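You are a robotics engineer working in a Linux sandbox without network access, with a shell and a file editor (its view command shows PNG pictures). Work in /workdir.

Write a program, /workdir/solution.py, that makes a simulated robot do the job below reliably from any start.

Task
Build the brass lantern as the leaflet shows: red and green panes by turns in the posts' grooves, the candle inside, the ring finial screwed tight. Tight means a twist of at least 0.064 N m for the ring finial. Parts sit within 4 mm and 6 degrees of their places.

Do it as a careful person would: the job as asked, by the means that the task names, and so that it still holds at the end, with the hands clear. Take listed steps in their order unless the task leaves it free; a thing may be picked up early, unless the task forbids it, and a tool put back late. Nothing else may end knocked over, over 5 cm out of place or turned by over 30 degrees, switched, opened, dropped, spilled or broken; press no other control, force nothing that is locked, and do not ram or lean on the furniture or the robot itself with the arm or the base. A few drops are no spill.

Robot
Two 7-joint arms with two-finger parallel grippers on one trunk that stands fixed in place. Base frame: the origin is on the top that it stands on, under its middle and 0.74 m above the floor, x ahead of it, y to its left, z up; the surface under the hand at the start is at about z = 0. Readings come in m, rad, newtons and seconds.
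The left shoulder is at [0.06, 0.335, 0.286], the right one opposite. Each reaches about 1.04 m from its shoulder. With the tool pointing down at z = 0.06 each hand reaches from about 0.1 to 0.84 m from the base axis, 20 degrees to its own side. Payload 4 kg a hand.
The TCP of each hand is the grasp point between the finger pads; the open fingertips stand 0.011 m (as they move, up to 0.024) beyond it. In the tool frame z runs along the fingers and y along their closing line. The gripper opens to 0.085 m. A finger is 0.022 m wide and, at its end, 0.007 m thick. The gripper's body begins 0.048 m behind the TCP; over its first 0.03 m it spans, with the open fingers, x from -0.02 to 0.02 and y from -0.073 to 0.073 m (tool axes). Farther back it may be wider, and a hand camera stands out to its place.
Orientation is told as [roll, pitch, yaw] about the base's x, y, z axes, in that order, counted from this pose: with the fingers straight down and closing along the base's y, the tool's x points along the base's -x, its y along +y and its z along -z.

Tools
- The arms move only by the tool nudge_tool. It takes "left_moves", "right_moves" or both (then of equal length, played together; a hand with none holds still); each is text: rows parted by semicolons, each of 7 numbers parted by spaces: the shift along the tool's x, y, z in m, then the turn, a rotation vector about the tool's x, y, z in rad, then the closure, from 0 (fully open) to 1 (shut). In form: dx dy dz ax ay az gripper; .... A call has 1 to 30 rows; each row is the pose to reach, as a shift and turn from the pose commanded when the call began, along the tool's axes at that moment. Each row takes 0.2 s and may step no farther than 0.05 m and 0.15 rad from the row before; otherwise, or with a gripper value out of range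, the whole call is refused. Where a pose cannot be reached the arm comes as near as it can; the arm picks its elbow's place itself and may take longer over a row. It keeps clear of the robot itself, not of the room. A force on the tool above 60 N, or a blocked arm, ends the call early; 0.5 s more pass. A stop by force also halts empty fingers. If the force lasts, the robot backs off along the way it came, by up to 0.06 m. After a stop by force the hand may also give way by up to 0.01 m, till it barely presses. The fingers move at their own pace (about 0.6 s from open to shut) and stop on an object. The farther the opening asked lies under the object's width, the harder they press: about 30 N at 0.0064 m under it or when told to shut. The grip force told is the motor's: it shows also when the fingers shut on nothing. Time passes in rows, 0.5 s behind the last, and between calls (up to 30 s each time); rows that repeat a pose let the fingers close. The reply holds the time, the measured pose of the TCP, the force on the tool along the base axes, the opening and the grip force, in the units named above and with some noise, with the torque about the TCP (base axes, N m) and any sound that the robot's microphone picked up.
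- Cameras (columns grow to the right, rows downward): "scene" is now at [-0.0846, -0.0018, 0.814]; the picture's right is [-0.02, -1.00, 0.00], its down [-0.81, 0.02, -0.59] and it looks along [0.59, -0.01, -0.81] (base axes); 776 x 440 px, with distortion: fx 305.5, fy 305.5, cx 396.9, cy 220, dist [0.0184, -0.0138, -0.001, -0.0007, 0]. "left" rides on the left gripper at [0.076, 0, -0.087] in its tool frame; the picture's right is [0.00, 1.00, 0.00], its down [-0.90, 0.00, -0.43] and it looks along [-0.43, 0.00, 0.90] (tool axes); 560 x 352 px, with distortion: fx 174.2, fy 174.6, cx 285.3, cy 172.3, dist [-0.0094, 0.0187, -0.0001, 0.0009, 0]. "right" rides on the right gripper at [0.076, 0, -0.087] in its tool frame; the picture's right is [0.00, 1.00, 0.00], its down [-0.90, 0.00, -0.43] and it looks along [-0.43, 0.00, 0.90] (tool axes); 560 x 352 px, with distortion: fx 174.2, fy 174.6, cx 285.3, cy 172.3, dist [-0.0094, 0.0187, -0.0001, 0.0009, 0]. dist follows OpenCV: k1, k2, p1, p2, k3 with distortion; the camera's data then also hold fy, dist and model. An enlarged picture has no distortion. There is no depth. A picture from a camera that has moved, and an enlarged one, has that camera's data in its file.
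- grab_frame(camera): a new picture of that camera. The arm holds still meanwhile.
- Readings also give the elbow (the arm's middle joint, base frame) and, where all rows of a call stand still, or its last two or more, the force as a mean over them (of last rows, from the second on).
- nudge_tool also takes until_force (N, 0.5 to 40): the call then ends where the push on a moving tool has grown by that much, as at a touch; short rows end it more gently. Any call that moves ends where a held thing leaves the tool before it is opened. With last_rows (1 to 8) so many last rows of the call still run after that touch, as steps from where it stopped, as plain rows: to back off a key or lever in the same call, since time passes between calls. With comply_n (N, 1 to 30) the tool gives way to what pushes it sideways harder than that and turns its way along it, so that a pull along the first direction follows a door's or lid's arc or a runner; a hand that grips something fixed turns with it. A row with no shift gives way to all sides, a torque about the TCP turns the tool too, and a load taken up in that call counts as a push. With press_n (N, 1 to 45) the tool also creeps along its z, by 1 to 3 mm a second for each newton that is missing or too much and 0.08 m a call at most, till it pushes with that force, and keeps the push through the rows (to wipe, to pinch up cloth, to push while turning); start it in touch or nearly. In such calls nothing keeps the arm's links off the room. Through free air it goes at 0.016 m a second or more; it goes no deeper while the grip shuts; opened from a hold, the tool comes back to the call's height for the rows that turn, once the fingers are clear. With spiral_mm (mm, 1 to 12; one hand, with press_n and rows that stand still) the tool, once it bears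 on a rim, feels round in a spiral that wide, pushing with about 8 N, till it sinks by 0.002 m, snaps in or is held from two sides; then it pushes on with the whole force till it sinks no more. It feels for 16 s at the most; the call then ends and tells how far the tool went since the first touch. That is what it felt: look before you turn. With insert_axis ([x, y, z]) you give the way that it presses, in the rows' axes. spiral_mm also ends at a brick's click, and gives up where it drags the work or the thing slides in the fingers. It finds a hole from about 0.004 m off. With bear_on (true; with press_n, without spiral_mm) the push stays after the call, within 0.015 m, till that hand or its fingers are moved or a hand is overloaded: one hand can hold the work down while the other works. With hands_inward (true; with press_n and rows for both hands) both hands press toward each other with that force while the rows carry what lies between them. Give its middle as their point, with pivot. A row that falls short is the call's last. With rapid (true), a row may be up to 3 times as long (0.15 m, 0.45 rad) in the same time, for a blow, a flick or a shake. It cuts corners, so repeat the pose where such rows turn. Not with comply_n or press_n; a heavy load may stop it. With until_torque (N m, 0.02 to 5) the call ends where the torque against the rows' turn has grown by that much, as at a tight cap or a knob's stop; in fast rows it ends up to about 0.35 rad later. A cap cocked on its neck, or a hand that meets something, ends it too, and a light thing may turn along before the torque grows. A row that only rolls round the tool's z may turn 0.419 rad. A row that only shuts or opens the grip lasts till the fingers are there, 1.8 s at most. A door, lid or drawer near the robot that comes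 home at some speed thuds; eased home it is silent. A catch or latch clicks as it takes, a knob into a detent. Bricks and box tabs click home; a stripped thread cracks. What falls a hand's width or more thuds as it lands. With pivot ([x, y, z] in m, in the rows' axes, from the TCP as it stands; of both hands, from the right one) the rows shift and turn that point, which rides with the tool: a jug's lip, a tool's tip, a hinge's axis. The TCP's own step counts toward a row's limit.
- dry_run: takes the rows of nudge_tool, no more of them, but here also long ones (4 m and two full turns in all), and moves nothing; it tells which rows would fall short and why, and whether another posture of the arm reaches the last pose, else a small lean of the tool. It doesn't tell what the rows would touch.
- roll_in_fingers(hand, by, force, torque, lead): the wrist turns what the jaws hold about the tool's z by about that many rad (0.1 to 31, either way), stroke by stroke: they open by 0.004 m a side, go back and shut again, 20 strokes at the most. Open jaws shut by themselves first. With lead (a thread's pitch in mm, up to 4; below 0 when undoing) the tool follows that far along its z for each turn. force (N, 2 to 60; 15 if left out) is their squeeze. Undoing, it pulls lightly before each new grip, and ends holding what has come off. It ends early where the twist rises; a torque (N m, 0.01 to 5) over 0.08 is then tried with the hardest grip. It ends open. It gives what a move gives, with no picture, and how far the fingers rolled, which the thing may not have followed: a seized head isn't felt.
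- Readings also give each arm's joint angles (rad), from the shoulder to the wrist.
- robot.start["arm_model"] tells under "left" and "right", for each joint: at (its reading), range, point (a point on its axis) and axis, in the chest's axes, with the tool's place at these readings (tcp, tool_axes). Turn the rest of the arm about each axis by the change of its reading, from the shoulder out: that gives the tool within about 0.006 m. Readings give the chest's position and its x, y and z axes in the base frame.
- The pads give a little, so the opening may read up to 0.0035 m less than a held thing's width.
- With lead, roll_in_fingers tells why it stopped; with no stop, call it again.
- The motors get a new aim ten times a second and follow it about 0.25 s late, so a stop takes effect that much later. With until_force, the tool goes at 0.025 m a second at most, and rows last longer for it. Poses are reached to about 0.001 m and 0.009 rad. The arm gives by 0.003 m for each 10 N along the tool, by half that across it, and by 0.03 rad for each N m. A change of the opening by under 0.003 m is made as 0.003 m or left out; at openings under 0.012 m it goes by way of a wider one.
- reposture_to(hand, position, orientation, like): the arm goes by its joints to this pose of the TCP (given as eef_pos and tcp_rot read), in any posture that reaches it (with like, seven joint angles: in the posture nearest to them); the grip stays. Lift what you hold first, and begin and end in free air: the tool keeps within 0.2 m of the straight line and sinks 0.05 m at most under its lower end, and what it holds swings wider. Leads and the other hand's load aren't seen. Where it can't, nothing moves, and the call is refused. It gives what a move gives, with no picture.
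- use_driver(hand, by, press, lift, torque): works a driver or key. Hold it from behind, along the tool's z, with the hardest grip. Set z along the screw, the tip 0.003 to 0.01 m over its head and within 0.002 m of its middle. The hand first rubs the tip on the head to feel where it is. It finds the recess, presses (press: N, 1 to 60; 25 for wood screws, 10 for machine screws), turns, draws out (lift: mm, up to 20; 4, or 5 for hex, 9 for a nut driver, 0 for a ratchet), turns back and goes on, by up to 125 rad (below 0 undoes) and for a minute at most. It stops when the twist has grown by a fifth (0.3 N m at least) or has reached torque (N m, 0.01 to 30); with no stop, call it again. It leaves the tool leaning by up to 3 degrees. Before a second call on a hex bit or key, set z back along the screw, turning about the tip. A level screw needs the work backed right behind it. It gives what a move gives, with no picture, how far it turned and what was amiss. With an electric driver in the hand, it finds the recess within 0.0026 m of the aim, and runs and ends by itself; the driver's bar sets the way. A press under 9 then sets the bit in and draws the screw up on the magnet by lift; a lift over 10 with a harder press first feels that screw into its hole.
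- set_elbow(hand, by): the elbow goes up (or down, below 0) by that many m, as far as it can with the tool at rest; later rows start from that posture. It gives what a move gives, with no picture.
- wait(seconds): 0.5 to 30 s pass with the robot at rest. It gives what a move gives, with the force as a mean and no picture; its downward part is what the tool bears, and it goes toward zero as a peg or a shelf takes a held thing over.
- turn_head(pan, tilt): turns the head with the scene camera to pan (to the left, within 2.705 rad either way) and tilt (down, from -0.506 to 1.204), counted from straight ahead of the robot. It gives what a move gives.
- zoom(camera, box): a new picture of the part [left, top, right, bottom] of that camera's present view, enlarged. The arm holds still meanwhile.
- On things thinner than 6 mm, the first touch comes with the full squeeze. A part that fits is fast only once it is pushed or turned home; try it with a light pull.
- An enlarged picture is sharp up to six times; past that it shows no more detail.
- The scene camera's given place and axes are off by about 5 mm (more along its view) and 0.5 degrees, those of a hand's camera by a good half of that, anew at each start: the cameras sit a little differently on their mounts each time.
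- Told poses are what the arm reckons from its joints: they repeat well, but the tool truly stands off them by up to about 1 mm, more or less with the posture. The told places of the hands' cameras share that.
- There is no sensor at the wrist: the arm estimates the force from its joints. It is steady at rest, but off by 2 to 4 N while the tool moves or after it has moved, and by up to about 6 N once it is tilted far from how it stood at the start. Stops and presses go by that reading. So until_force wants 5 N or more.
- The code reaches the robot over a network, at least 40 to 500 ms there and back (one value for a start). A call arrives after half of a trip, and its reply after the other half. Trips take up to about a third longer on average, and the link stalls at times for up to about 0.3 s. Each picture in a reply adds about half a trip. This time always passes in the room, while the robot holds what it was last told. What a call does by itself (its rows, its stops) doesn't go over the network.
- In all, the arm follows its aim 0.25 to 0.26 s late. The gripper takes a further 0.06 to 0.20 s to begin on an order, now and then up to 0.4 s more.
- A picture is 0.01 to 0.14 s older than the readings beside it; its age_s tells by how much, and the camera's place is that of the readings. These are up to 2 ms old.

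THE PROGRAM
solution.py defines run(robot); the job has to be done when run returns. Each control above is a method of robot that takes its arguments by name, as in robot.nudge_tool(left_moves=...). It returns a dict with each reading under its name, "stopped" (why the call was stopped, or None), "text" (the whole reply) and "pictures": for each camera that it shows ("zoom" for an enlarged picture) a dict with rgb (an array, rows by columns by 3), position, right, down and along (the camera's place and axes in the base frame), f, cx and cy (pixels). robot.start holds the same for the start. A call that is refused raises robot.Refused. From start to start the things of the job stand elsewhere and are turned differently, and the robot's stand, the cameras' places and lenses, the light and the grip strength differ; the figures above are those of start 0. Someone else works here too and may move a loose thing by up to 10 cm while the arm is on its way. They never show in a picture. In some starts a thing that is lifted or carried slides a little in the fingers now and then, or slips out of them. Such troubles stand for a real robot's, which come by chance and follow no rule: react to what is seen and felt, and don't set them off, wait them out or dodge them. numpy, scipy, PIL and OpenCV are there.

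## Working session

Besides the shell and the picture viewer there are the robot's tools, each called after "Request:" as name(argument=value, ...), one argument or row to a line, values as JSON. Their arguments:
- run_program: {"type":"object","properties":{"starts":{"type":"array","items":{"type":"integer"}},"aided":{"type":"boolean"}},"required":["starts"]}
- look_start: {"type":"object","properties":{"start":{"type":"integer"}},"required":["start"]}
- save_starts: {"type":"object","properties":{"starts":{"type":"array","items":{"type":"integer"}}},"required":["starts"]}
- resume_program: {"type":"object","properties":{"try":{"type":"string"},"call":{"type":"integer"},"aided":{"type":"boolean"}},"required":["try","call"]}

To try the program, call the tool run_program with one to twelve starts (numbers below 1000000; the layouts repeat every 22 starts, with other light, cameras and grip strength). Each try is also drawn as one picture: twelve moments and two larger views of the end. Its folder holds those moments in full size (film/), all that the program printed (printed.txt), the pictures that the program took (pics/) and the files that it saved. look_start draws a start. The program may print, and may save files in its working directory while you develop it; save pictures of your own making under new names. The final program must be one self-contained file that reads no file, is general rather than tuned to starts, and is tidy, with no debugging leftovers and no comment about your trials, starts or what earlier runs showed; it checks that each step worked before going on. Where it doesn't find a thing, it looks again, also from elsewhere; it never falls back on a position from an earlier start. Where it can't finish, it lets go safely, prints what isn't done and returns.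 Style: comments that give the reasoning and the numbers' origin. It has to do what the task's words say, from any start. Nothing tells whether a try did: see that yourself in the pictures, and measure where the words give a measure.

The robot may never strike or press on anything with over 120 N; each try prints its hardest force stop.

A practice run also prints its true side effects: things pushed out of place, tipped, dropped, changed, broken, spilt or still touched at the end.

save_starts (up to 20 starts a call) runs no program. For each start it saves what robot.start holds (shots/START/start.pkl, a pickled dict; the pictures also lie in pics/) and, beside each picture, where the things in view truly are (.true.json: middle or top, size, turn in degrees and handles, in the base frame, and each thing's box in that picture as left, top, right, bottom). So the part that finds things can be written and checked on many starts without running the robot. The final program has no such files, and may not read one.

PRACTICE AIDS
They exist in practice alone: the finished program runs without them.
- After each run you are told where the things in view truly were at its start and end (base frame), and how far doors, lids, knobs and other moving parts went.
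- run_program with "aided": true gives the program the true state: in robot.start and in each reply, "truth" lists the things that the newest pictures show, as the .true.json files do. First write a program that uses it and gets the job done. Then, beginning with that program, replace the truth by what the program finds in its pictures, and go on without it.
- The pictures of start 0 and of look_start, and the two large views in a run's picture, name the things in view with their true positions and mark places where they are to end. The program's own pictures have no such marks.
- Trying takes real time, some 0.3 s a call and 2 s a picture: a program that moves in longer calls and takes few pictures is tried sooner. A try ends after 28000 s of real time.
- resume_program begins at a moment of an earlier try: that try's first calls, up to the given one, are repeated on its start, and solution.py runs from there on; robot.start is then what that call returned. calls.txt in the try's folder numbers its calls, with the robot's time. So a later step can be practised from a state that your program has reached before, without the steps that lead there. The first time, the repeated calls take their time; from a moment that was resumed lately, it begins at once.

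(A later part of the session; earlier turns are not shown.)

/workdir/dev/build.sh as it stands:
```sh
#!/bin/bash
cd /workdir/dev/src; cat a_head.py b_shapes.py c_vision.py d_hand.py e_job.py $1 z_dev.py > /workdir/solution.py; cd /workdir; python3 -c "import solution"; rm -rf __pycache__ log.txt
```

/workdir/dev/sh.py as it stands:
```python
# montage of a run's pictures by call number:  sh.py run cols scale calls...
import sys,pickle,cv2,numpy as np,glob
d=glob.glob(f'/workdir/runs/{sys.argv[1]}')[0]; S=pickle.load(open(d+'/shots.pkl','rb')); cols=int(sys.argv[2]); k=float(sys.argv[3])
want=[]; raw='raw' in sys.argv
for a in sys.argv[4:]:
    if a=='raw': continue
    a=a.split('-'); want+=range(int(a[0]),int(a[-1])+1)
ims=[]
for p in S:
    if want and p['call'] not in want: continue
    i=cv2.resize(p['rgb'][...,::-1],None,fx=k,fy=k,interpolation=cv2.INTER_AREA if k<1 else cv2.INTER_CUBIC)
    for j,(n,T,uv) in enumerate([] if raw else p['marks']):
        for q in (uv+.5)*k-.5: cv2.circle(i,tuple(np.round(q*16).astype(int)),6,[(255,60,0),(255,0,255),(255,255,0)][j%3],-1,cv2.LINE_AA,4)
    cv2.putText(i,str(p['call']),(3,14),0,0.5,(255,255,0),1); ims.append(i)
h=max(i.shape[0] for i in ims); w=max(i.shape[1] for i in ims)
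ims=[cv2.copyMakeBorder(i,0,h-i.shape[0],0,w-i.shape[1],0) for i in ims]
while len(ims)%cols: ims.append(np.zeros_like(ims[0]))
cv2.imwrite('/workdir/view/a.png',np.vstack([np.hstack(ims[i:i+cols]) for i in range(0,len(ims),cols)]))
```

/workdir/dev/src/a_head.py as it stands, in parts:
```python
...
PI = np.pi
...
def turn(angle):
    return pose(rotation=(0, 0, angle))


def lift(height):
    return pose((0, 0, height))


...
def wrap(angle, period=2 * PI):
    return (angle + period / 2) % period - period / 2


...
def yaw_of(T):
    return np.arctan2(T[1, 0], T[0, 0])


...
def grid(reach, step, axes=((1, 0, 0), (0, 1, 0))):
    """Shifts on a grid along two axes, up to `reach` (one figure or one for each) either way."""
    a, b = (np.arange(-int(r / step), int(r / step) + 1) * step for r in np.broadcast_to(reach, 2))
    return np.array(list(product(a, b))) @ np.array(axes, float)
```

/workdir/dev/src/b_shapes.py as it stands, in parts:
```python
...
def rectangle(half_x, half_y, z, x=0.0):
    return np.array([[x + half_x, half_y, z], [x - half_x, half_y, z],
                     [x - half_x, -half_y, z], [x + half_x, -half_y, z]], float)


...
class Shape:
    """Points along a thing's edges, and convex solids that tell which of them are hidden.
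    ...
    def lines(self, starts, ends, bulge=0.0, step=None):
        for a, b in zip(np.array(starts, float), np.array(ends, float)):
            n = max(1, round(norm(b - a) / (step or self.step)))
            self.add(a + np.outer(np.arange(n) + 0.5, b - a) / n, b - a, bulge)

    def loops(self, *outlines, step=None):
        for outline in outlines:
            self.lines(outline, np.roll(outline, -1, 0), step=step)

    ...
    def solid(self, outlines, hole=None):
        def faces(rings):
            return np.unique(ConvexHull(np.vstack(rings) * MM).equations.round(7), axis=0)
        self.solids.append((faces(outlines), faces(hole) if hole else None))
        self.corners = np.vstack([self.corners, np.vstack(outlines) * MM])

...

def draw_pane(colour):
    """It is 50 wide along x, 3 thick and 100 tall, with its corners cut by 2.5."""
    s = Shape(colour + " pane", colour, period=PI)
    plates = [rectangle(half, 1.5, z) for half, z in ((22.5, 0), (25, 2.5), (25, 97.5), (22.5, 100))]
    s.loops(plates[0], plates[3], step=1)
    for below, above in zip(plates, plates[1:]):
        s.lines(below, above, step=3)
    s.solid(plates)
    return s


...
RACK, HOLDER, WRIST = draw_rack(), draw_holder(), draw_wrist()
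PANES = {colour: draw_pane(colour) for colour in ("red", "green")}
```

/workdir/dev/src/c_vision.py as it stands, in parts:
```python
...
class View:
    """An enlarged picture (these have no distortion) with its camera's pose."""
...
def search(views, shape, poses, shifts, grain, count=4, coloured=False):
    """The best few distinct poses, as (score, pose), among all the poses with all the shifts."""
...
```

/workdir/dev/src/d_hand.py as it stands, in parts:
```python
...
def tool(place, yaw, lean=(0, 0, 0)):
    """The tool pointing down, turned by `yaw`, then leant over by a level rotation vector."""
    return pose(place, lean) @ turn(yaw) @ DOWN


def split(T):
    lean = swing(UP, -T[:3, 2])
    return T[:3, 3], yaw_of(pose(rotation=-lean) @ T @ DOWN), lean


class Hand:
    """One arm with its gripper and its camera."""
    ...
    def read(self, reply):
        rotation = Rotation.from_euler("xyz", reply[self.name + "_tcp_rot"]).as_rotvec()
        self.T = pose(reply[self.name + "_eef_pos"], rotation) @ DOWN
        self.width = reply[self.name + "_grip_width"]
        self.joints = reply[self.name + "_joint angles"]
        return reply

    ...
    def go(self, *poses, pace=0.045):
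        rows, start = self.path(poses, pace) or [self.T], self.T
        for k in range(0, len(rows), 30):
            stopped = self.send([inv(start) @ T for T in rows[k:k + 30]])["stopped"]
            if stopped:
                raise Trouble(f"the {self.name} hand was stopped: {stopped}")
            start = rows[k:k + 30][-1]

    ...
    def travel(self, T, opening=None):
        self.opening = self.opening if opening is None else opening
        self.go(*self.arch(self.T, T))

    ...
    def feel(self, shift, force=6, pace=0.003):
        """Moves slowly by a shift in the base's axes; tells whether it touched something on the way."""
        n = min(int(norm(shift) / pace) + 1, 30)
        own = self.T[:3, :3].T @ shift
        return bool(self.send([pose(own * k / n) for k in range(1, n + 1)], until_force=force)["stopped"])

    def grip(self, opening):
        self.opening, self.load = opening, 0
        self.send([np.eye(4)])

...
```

View /workdir/view/a.png

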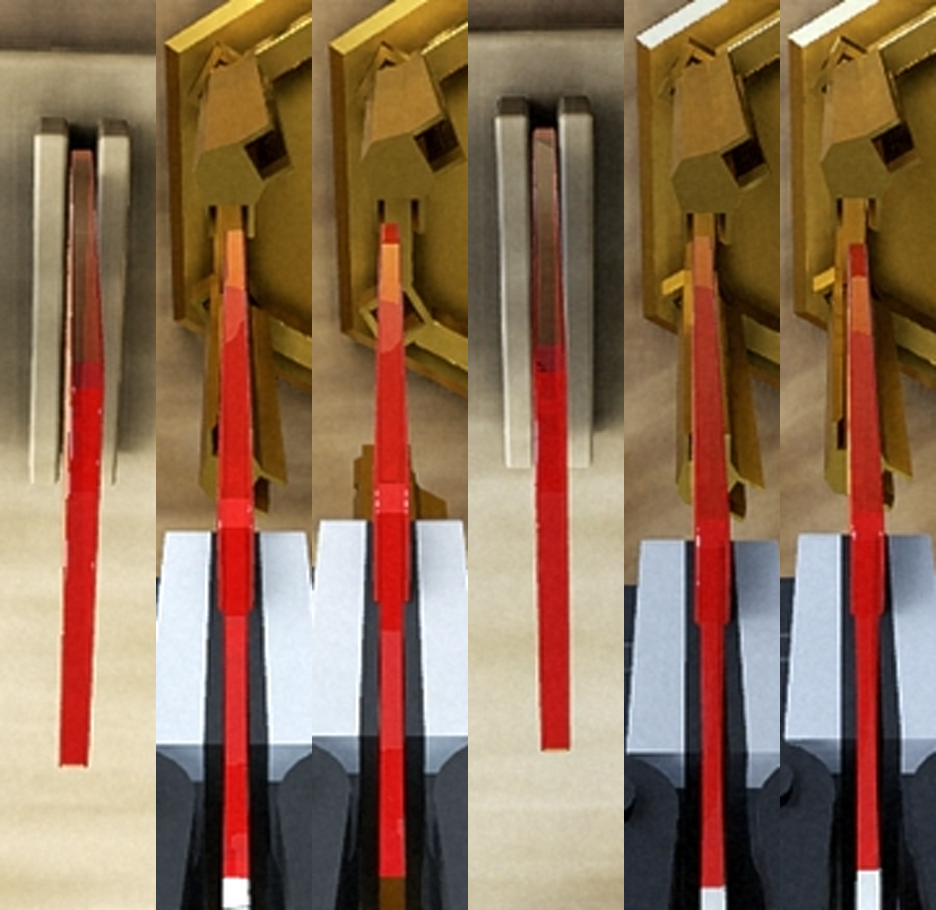

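```bash
cd /workdir/dev/src; python3 - <<'E'
def rep(f,a,b):
    s=open(f).read(); assert s.count(a)==1,(f,a,s.count(a)); open(f,'w').write(s.replace(a,b))
rep('b_shapes.py','''def draw_pane(colour):
    """It is 50 wide along x, 3 thick and 100 tall, with its corners cut by 2.5."""
    s = Shape(colour + " pane", colour, period=PI)
    plates = [rectangle(half, 1.5, z) for half, z in ((22.5, 0), (25, 2.5), (25, 97.5), (22.5, 100))]
    s.loops(plates[0], plates[3], step=1)
    for below, above in zip(plates, plates[1:]):
        s.lines(below, above, step=3)
    s.solid(plates)
    return s
''','''def draw_pane(colour, close):
    """It is 50 wide along x, 3 thick and 100 tall, with its corners cut by 2.5.

    Close over it the camera sees it edge on. Then only the short edges at its corners tell
    where it is along its width, so they get many points.
    """
    s = Shape(colour + " pane", colour, period=PI)
    plates = [rectangle(half, 1.5, z) for half, z in ((22.5, 0), (25, 2.5), (25, 97.5), (22.5, 100))]
    s.loops(plates[0], plates[3], step=1.5)
    for below, above in zip(plates, plates[1:]):
        s.lines(below, above, step=4)
    if close:
        for plate in (plates[1], plates[3]):
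            ends = plate * (1, 0.6, 1)
            s.lines(ends[[0, 1]], ends[[3, 2]], step=0.06)
    s.solid(plates)
    return s
''')
rep('b_shapes.py','draw_pane(colour) for','draw_pane(colour, True) for')
E
cd /workdir; cat > dev/t_pane.py <<'E'
exec(open('/workdir/dev/lib.py').read())
import json
def spun(rests,period,step): return [turn(a)@T for T in rests for a in np.arange(0,period-1e-6,step)]
out=[]
for s,calls in ((1,(43,45)),(3,(43,45)),(6,(43,45)),(17,(43,45)),(6,(159,161)),(1,(157,159))):
    S=pickle.load(open(f'/workdir/runs/015_start{s}/shots.pkl','rb')); V=[View(p,p['fix']) for p in S if p['call'] in calls]
    tr=json.load(open(glob.glob(f'/workdir/shots/{s}/pics/*scene*.true.json')[0]))['things']
    for col in ('red','green'):
        sh=draw_pane(col,False); t=time.time()
        c=search(V,sh,spun([lift(.008)],PI,PI/24),grid((.2,.24),.003)+(.55,.26,0),.003,count=36,coloured=True); t=time.time()-t
        keep=[]
        for sc,T in c:
            if all(norm((T-U)[:2,3])>.025 for _,U in keep): keep.append((sc,T))
        P=[x for x in tr if x['name']==col+' pane']
        print(s,col,'%.1fs'%t,' '.join('%.2f(%.0f,%.0f)'%(sc,min(norm(T[:2,3]-x['centre'][:2]) for x in P)*1000,np.degrees(wrap(yaw_of(T)-np.radians(P[0]['yaw']),PI))) for sc,T in keep[:6]))
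E
python3 dev/t_pane.py
```

```text
1 red 1.0s 0.83(2,-1) 0.65(1,-1) 0.63(5,-1) 0.55(330,29) 0.48(296,21) 0.45(289,36)
1 green 0.7s 0.84(1,-1) 0.79(0,-1) 0.78(1,-1) 0.39(26,-16)
3 red 1.1s 0.78(2,-1) 0.76(4,-1) 0.59(11,6) 0.51(291,-61)
3 green 0.7s 0.82(3,-1) 0.79(2,-1) 0.72(1,-1) 0.41(27,89)
6 red 1.0s 0.87(3,2) 0.76(4,2) 0.50(10,-13) 0.50(27,2)
6 green 1.0s 0.83(2,2) 0.80(1,2) 0.72(4,2) 0.37(24,84)
17 red 1.5s 0.84(0,4) 0.72(4,4) 0.65(7,4) 0.57(24,-11) 0.55(345,41) 0.52(281,-11)
17 green 0.9s 0.82(1,4) 0.82(1,4) 0.70(1,4) 0.43(29,-26)
6 red 1.6s 0.87(3,2) 0.76(2,2) 0.66(4,-6) 0.61(216,2) 0.55(163,2) 0.53(208,-13)
6 green 1.0s 0.83(2,2) 0.78(4,2) 0.71(3,2) 0.40(25,84) 0.35(28,-80)
1 red 1.5s 0.84(1,6) 0.67(1,-1) 0.64(5,-1) 0.54(334,51) 0.53(281,14) 0.47(297,59)
1 green 0.6s 0.84(1,-1) 0.80(0,-1) 0.74(1,-1) 0.43(26,-9) 0.43(25,-9)
```

```bash
cd /workdir; for s in 3 1 17; do echo == $s; grep 'held 0\|put ' runs/015_start$s/log.txt | awk '!/pane/' | head -26 | cut -c1-70 | paste - - - ; done; python3 dev/sh.py '015_start3' 2 1 132 134 150 152;
```

```text
== 3
[55 124] held 0.63 [-0.1 -0.7 -0.1] [ 0.1  0.1 -0. ]	[55 124] held 0.65 [-0.  -0.6 -0.2] [ 0.4  0.6 -0. ]	[57 128] put cup 7 [ 0.2 -0.8 -0.2]
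[69 147] held 0.77 [ 0.4 -1.1  0.4] [-0.8  0.  -0. ]	[69 147] held 0.79 [-0.  -1.1  0.8] [-1.   0.4  0. ]	[71 152] put candle 7 [ 0.4 -0.6  1.3]
[81 167] held 0.64 [-0.7 -0.6 -0.2] [0.  0.1 0.1]	[81 167] held 0.66 [-1.  -0.6  0. ] [ 0.1 -0.2  0.2]	[83 171] put post 7 [ 0.1 -1.2  0. ]
[93 185] held 0.64 [-1.4 -0.6 -0.4] [-0.   0.4 -0.1]	[93 185] held 0.66 [-2.3 -0.6  0.5] [ 0.   0.8 -0. ]	[95 189] put post 7 [ 0.4 -1.3 -0.4]
[105 207] held 0.56 [ 1.  -0.7  0.7] [-0.  -0.2 -0.3]	[105 207] held 0.57 [-0.4 -0.7  2.3] [ 0.   0.3 -0.5]	[107 211] put post 7 [ 0.1 -0.2 -0.5]
[117 225] held 0.63 [-0.3 -0.4 -0.1] [ 0.2  0.1 -0.1]	[117 225] held 0.66 [-0.2 -0.4 -0.3] [0.4 0.2 0.1]	[119 230] put post 7 [ 0.4 -0.7 -1.1]
[142 270] held 0.34 [-0.3 -0.8 -0. ] [-0.1  0.  -0.1]	[142 270] held 0.66 [-1.9 -0.8 -3.6] [-0.1  1.3 -0.4]	[144 274] put post 7 [-0.  -1.4 -2.1]
== 1
[55 135] held 0.6 [ 1.2 -0.5 -0. ] [-0.1 -0.  -0. ]	[55 135] held 0.64 [ 1.9 -0.4 -1.1] [ 0.   0.6 -0. ]	[57 139] put cup 7 [ 1.4 -0.9  0.5]
[69 159] held 0.68 [ 1.  -0.8  0.4] [-0.7 -0.  -0. ]	[69 159] held 0.72 [ 1.1 -0.9  0.3] [-0.9  0.2  0. ]	[71 165] put candle 7 [ 0.8 -0.   0.7]
[81 181] held 0.52 [-1.  -0.7 -0.1] [-0.1  0.3  0.2]	[81 181] held 0.55 [-2.7 -0.7  1.7] [0.1 0.9 0.6]	[83 186] put post 7 [ 1.9 -1.5 -0.3]
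[93 203] held 0.57 [ 0.3 -0.8  0.1] [-0.  -0.1  0.2]	[93 203] held 0.57 [ 0.2 -0.7  0.2] [0.1 0.4 0.6]	[95 208] put post 7 [ 2.7 -1.2  0. ]
[105 224] held 0.54 [ 0.1 -0.8  0.2] [-0.1  0.1  0.1]	[105 224] held 0.56 [-0.6 -0.8  1. ] [0.  0.4 0.4]	[107 229] put post 7 [ 0.5 -0.6  0.1]
[117 250] held 0.58 [-0.3 -0.9 -0. ] [-0.1  0.  -0.4]	[117 250] held 0.59 [-0.7 -0.9  0.4] [-0.1 -0.1 -0.6]	[119 255] put post 7 [ 0.8  0.2 -0.5]
[129 271] held 0.62 [-1.  -0.8 -0.5] [0.  0.4 0.1]	[129 271] held 0.63 [-0.8 -0.8 -0.8] [0.1 0.5 0.4]	[131 276] put post 7 [ 1.5  0.9 -0.2]
[141 296] held 0.61 [-0.6 -0.8 -0. ] [-0.1  0.2  0.2]	[141 296] held 0.61 [-1.5 -0.8  0.9] [-0.1  0.7  0.5]	[143 301] put post 7 [ 1.9  0.5 -0.3]
[174 361] held 0.69 [ 0.3 -0.4 -0. ] [-0.1 -0.1  0.2]	[174 361] held 0.73 [ 5.2 -0.6 -6.5] [-0.2 -1.1  0.3]	
== 17
[55 127] held 0.68 [ 0.4 -0.1  0.7] [-0.2 -0.  -0. ]	[55 127] held 0.68 [ 0.2 -0.2  1.1] [-0.4  0.   0. ]	[57 131] put cup 7 [0.3 0.1 0.6]
[69 151] held 0.69 [0.2 0.1 0. ] [ 0.3 -0.   0. ]	[69 151] held 0.7 [ 0.4  0.1 -0.2] [ 0.4 -0.   0. ]	[71 155] put candle 7 [0.1 0.1 0.6]
[81 171] held 0.6 [-0.7 -0.2 -0.2] [0.  0.2 0.1]	[81 171] held 0.6 [-0.7 -0.2 -0.2] [0.  0.4 0.3]	[83 175] put post 7 [ 2.4 -0.1 -0. ]
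[93 190] held 0.5 [-0.  -0.4  0.2] [-0.   0.1  0.1]	[93 190] held 0.52 [-1.3 -0.3  1.7] [0.1 0.8 0.3]	[95 195] put post 7 [ 1.  -0.7 -0.4]
[105 215] held 0.58 [-1.4 -0.4 -0.2] [-0.1  0.4 -0.4]	[105 215] held 0.61 [-2.8 -0.4  1.4] [-0.1  0.8 -0.8]	[107 219] put post 7 [ 0.6  0.8 -0.3]
[117 235] held 0.58 [-1.  -0.2 -0.2] [0.2 0.2 0. ]	[117 235] held 0.6 [-1.8 -0.2  0.7] [0.4 0.5 0.3]	[119 239] put post 7 [1.2 0.5 0.5]
[130 260] held 0.56 [-0.6 -0.4  0.1] [-0.   0.2 -0.4]	[130 260] held 0.59 [-2.  -0.4  1.7] [ 0.   0.5 -0.9]	[132 264] put post 7 [ 1.2 -0.2  0. ]
[142 280] held 0.52 [-1.2 -0.2 -0.2] [0.1 0.3 0.2]	[142 280] held 0.56 [-2.8 -0.3  1.6] [0.1 0.7 0.7]	[144 285] put post 7 [ 1.1  1.4 -1. ]
[155 306] held 0.78 [-0.5  0.4 -0.4] [ 0.1  0.1 -0.1]	[155 306] held 0.82 [ 4.1  0.4 -3.8] [ 0.1 -2.1 -0.2]	
```

View /workdir/view/a.png

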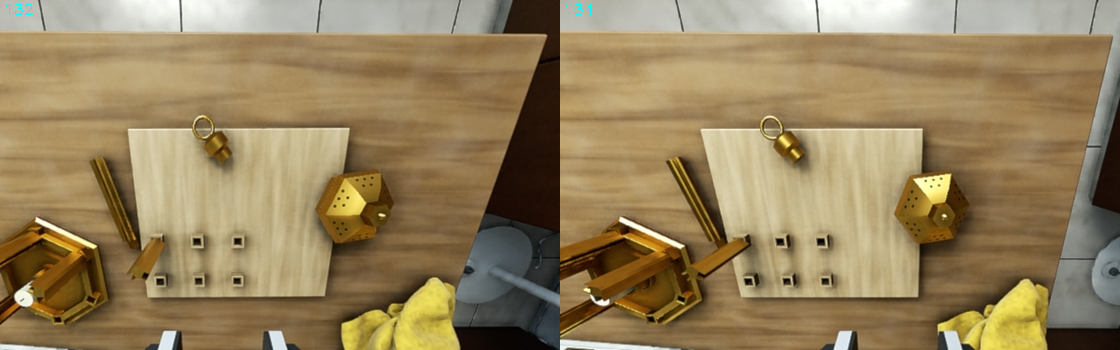

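```bash
cd /workdir; sed -n 60,70p runs/015_start17/calls.txt | cut -c1-150; cat > dev/src/t_x.py <<'E'

def run(robot):
    h = Hand(robot, "right"); h.opening = 0.042; ims = []
    def shot():
        p = robot.zoom(camera="scene", box=[470, 130, 620, 215])["pictures"]["zoom"]; im = p["rgb"].copy()
        cv2.putText(im, "%.1f" % CALLS[1], (5, 25), 0, 1, (0, 255, 255), 2); ims.append(cv2.resize(im, (420, 238), interpolation=cv2.INTER_AREA))
    yaw = split(h.T)[1]; shot()
    h.go(tool((0.6205, -0.3911, 0.1037), yaw)); shot()
    h.feel(np.array([0, 0, -0.031]), pace=0.005); shot()
    h.grip(0); shot()
    h.go(lift(0.01) @ h.T); shot()
    h.go(lift(0.1) @ h.T); shot()
    h.go(tool((0.55, -0.25, 0.29), yaw)); shot()
    robot.wait(seconds=2); shot()
    robot.wait(seconds=4); shot()
    cv2.imwrite("seq.png", np.vstack([np.hstack(ims[i:i + 3]) for i in (0, 3, 6)])[..., ::-1])
E
dev/build.sh t_x.py
```

```text
60 133.8 s zoom
61 138.2 s nudge_tool
62 138.5 s zoom
63 141.1 s nudge_tool
64 141.3 s zoom
65 142.8 s nudge_tool
66 144.9 s nudge_tool
67 146.3 s nudge_tool
68 150.6 s nudge_tool
69 150.8 s zoom
70 152.2 s nudge_tool
```

Request:
resume_program(
  try="015_start17",
  call=63,
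  aided=true,
)

```text
start 17: the program ran to its end; ended at 161 s after 18 calls; force stops 0; side effects: lantern candle is still touched; picture: runs/016_start17/film.png
truly, at the start (base frame, m): lantern base middle [0.49, -0.096, 0.013], turned -122.0 degrees; grooved post middle [0.45, -0.36, 0.067], turned 0.0 degrees; grooved post middle [0.45, -0.307, 0.067], turned 0.0 degrees; grooved post middle [0.45, -0.254, 0.067], turned 0.0 degrees; grooved post middle [0.506, -0.36, 0.067], turned 0.0 degrees; grooved post middle [0.506, -0.307, 0.067], turned 0.0 degrees; grooved post middle [0.506, -0.254, 0.067], turned 0.0 degrees; red pane middle [0.614, 0.096, 0.058], turned 86.0 degrees; green pane middle [0.544, 0.1, 0.058], turned 86.0 degrees; red pane middle [0.579, 0.098, 0.058], turned 86.0 degrees; green pane middle [0.474, 0.104, 0.058], turned 86.0 degrees; red pane middle [0.439, 0.107, 0.058], turned 86.0 degrees; green pane middle [0.509, 0.102, 0.058], turned 86.0 degrees; candle cup middle [0.438, -0.505, 0.018], turned -49.0 degrees; lantern candle middle [0.621, -0.39, 0.039], turned 111.0 degrees; lantern crown middle [0.553, 0.323, 0.021], turned 69.0 degrees
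truly, at the end (base frame, m): lantern base middle [0.49, -0.096, 0.013], turned -122.0 degrees; grooved post middle [0.45, -0.36, 0.067], turned 0.0 degrees; grooved post middle [0.45, -0.307, 0.067], turned 0.0 degrees; grooved post middle [0.45, -0.254, 0.067], turned 0.0 degrees; grooved post middle [0.506, -0.36, 0.067], turned 0.0 degrees; grooved post middle [0.506, -0.307, 0.067], turned 0.0 degrees; grooved post middle [0.506, -0.254, 0.067], turned 0.0 degrees; red pane middle [0.614, 0.096, 0.058], turned 86.0 degrees; green pane middle [0.544, 0.1, 0.058], turned 86.0 degrees; red pane middle [0.579, 0.098, 0.058], turned 86.0 degrees; green pane middle [0.474, 0.104, 0.058], turned 86.0 degrees; red pane middle [0.439, 0.107, 0.058], turned 86.0 degrees; green pane middle [0.509, 0.102, 0.058], turned 86.0 degrees; candle cup middle [0.489, -0.096, 0.026], turned -22.0 degrees; lantern candle middle [0.551, -0.25, 0.256], turned 112.0 degrees; lantern crown middle [0.553, 0.323, 0.021], turned 69.0 degrees
```

View /workdir/runs/016_start17/seq.png

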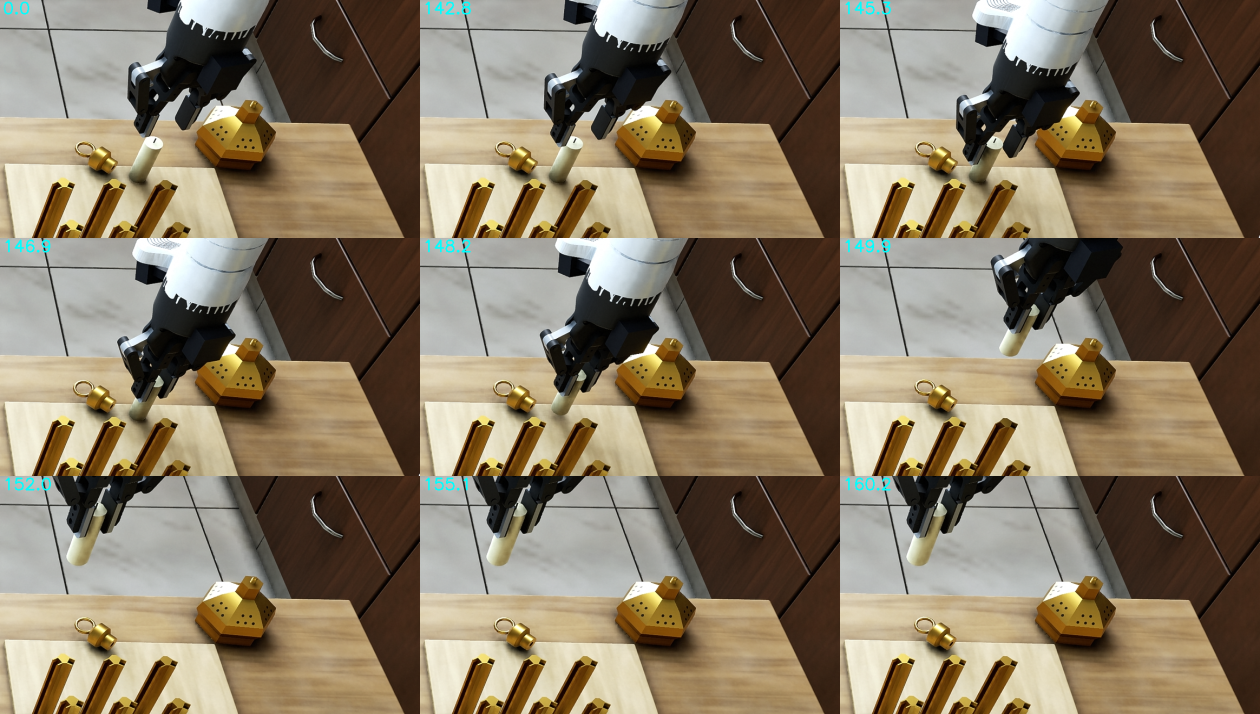

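```bash
cd /workdir; grep -i 'finial' runs/014_start7/log.txt | head -9 | cut -c1-170; grep -i 'finial' runs/013_start7/log.txt | head -6 | cut -c1-170;  for r in 013_start3 013_start5 013_start9 014_start5 014_start9 015_start1 015_start3 015_start6; do echo $r; grep -i 'survey finial\|recognised finial\|measured finial' runs/$r/log.txt | head -3 | cut -c1-130; done; sed -n '/^\[3[0-9] /p' runs/014_start7/log.txt | cut -c1-130
```

```text
[27 50] survey finial [(0.7, '[ 646.8 -183.8   17.9] y-83.4 t90.0')]
[33 70] recognised finial 0.63 [ 645.1 -183.3   22.1] y-105.7 t90.3 [-0.96  0.27 -0.01]
[35 73] measured finial 0.65 [ 645.  -183.3   23. ] y-105.6 t89.8 [-0.96  0.27  0.  ]
[47 96] recognised finial 0.77 [ 601.4 -324.5   23.2] y87.2 t89.6 [-0.01 -1.    0.01]
[49 98] measured finial 0.0 [ 601.4 -324.5   23.4] y87.6 t89.5 [-0.01 -1.    0.01]
[49 98] TROUBLE the finial is not where it was seen
[55 104] survey finial [(0.68, '[ 549.2 -267.8   17.9] y110.0 t90.0')]
[57 116] recognised finial 0.72 [ 549.7 -266.    22.1] y-75.2 t89.9 [0.97 0.26 0.  ]
[59 118] measured finial 0.8 [ 549.7 -265.9   22.4] y-75.2 t89.9 [0.97 0.26 0.  ]
[27 52] survey finial [(0.71, '[ 646.  -182.5   17.9] y-83.4 t90.0')]
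[33 70] found finial 0.64 [ 644.6 -183.    22.2] y172.6 t90.0 [-0.96  0.26 -0.  ]
[35 72] found finial 0.59 [ 644.8 -183.3   21.4] y168.6 t90.9 [-0.96  0.26 -0.02]
[47 95] found finial 0.75 [ 600.5 -324.4   23.5] y67.6 t89.4 [-0.   -1.    0.01]
[49 97] found finial 0.39 [ 600.5 -324.4   23.1] y62.2 t89.4 [-0.01 -1.    0.01]
    j.place(h, FINIAL_PART, roof.T @ lift(0.074), [roof])
013_start3
[27 51] survey finial [(0.69, '[ 619. -231.    4.] y0.0 t0.0')]
013_start5
[27 56] survey finial [(0.7, '[ 675.  -223.9   17.9] y-123.4 t90.0')]
013_start9
[27 54] survey finial [(0.77, '[ 532. -186.    4.] y0.0 t0.0')]
014_start5
[27 58] survey finial [(0.66, '[ 674.  -224.3   17.9] y-150.0 t90.0')]
014_start9
[27 51] survey finial [(0.72, '[ 539.  -197.3   17.9] y30.0 t90.0')]
[33 70] recognised finial 0.68 [ 543.7 -198.    22.8] y41.4 t89.3 [-0.67  0.74  0.01]
[35 72] measured finial 0.75 [ 543.8 -198.2   21.8] y41.6 t89.9 [-0.67  0.75  0.  ]
015_start1
[27 58] survey finial [(0.55, '[ 619.5 -202.3   17.9] y16.6 t90.0')]
015_start3
[27 55] survey finial [(0.71, '[ 606.7 -240.9   17.9] y156.6 t90.0')]
015_start6
[27 53] survey finial [(0.72, '[ 586.5 -154.7   17.9] y-143.4 t90.0')]
[30 67]    . nudge r [ 0.477  -0.3363  0.137 ] F [0.9, 0.6, 0.8] w 0.0425 q7 -0.148  
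[31 67] measured roof 0.67 [ 476.4 -336.2    9.2] y30.0 t0.1 [-0.  0.  1.]
[32 70]    . nudge r [ 0.5637 -0.2178  0.1896] F [1.1, -0.6, -0.3] w 0.0504 q7 0.098  
[33 70] recognised finial 0.63 [ 645.1 -183.3   22.1] y-105.7 t90.3 [-0.96  0.27 -0.01]
[34 73]    . nudge r [ 0.63   -0.1794  0.0878] F [0.9, 2.5, 1.0] w 0.0504 q7 0.066  
[35 73] measured finial 0.65 [ 645.  -183.3   23. ] y-105.6 t89.8 [-0.96  0.27  0.  ]
[35 73] plan 2.3 False [ 598.5 -326.    21.9] y26.6 t90.0
[36 73]    T ['every row is in reach']
[37 77]    . nudge r [ 0.6267 -0.1786  0.1939] F [1.3, 0.9, 0.8] w 0.0504 q7 -0.621  
[38 78]    . nudge r [ 0.626  -0.1776  0.064 ] F [1.5, 1.3, 1.0] w 0.0504 q7 -0.637  
[39 80]    . nudge r [ 0.6252 -0.1775  0.0327] F [1.6, 1.2, 0.4] w 0.0504 q7 -0.654  
```

```bash
cd /workdir; cat > dev/src/t_x.py <<'E'

def run(robot):
    h = Hand(robot, "right"); h.opening = 0.042; ims = []
    def shot():
        p = robot.zoom(camera="scene", box=[470, 130, 620, 215])["pictures"]["zoom"]; im = p["rgb"].copy()
        cv2.putText(im, "%.1f" % CALLS[1], (5, 25), 0, 1, (0, 255, 255), 2); ims.append(cv2.resize(im, (280, 158), interpolation=cv2.INTER_AREA))
    yaw = split(h.T)[1]
    h.go(tool((0.6205, -0.3911, 0.1037), yaw))
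    h.feel(np.array([0, 0, -0.031]), pace=0.005)
    h.grip(0); shot()
    h.travel(tool((0.4896, -0.0951, 0.1127), yaw + 0.5)); shot(); shot()
    h.go(tool((0.4896, -0.096, 0.1096), yaw + 0.5)); shot()
    for k in range(4): h.feel(np.array([0, 0, -0.008])); shot()
    for k in range(4): robot.wait(seconds=5); shot()
    cv2.imwrite("seq.png", np.vstack([np.hstack(ims[i:i + 4]) for i in (0, 4, 8)])[..., ::-1])
E
dev/build.sh t_x.py
```

```text
(no output)
```

Request:
resume_program(
  try="015_start17",
  call=63,
  aided=true,
)

```text
start 17: the program ran to its end; ended at 184 s after 26 calls; force stops 0; side effects: lantern finial on the floor; lantern candle is still touched; picture: runs/017_start17/film.png
truly, at the start (base frame, m): lantern base middle [0.49, -0.096, 0.013], turned -122.0 degrees; grooved post middle [0.45, -0.36, 0.067], turned 0.0 degrees; grooved post middle [0.45, -0.307, 0.067], turned 0.0 degrees; grooved post middle [0.45, -0.254, 0.067], turned 0.0 degrees; grooved post middle [0.506, -0.36, 0.067], turned 0.0 degrees; grooved post middle [0.506, -0.307, 0.067], turned 0.0 degrees; grooved post middle [0.506, -0.254, 0.067], turned 0.0 degrees; red pane middle [0.614, 0.096, 0.058], turned 86.0 degrees; green pane middle [0.544, 0.1, 0.058], turned 86.0 degrees; red pane middle [0.579, 0.098, 0.058], turned 86.0 degrees; green pane middle [0.474, 0.104, 0.058], turned 86.0 degrees; red pane middle [0.439, 0.107, 0.058], turned 86.0 degrees; green pane middle [0.509, 0.102, 0.058], turned 86.0 degrees; candle cup middle [0.438, -0.505, 0.018], turned -49.0 degrees; lantern candle middle [0.621, -0.39, 0.039], turned 111.0 degrees; lantern crown middle [0.553, 0.323, 0.021], turned 69.0 degrees
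truly, at the end (base frame, m): lantern base middle [0.49, -0.096, 0.013], turned -122.0 degrees; grooved post middle [0.45, -0.36, 0.067], turned 0.0 degrees; grooved post middle [0.45, -0.307, 0.067], turned 0.0 degrees; grooved post middle [0.45, -0.254, 0.067], turned 0.0 degrees; grooved post middle [0.506, -0.36, 0.067], turned 0.0 degrees; grooved post middle [0.506, -0.307, 0.067], turned 0.0 degrees; grooved post middle [0.506, -0.254, 0.067], turned 0.0 degrees; red pane middle [0.614, 0.096, 0.058], turned 86.0 degrees; green pane middle [0.544, 0.1, 0.058], turned 86.0 degrees; red pane middle [0.579, 0.098, 0.058], turned 86.0 degrees; green pane middle [0.474, 0.104, 0.058], turned 86.0 degrees; red pane middle [0.439, 0.107, 0.058], turned 86.0 degrees; green pane middle [0.509, 0.102, 0.058], turned 86.0 degrees; candle cup middle [0.49, -0.095, 0.026], turned -21.0 degrees; lantern candle middle [0.491, -0.094, 0.068], turned 140.0 degrees; lantern crown middle [0.553, 0.323, 0.021], turned 69.0 degrees
```

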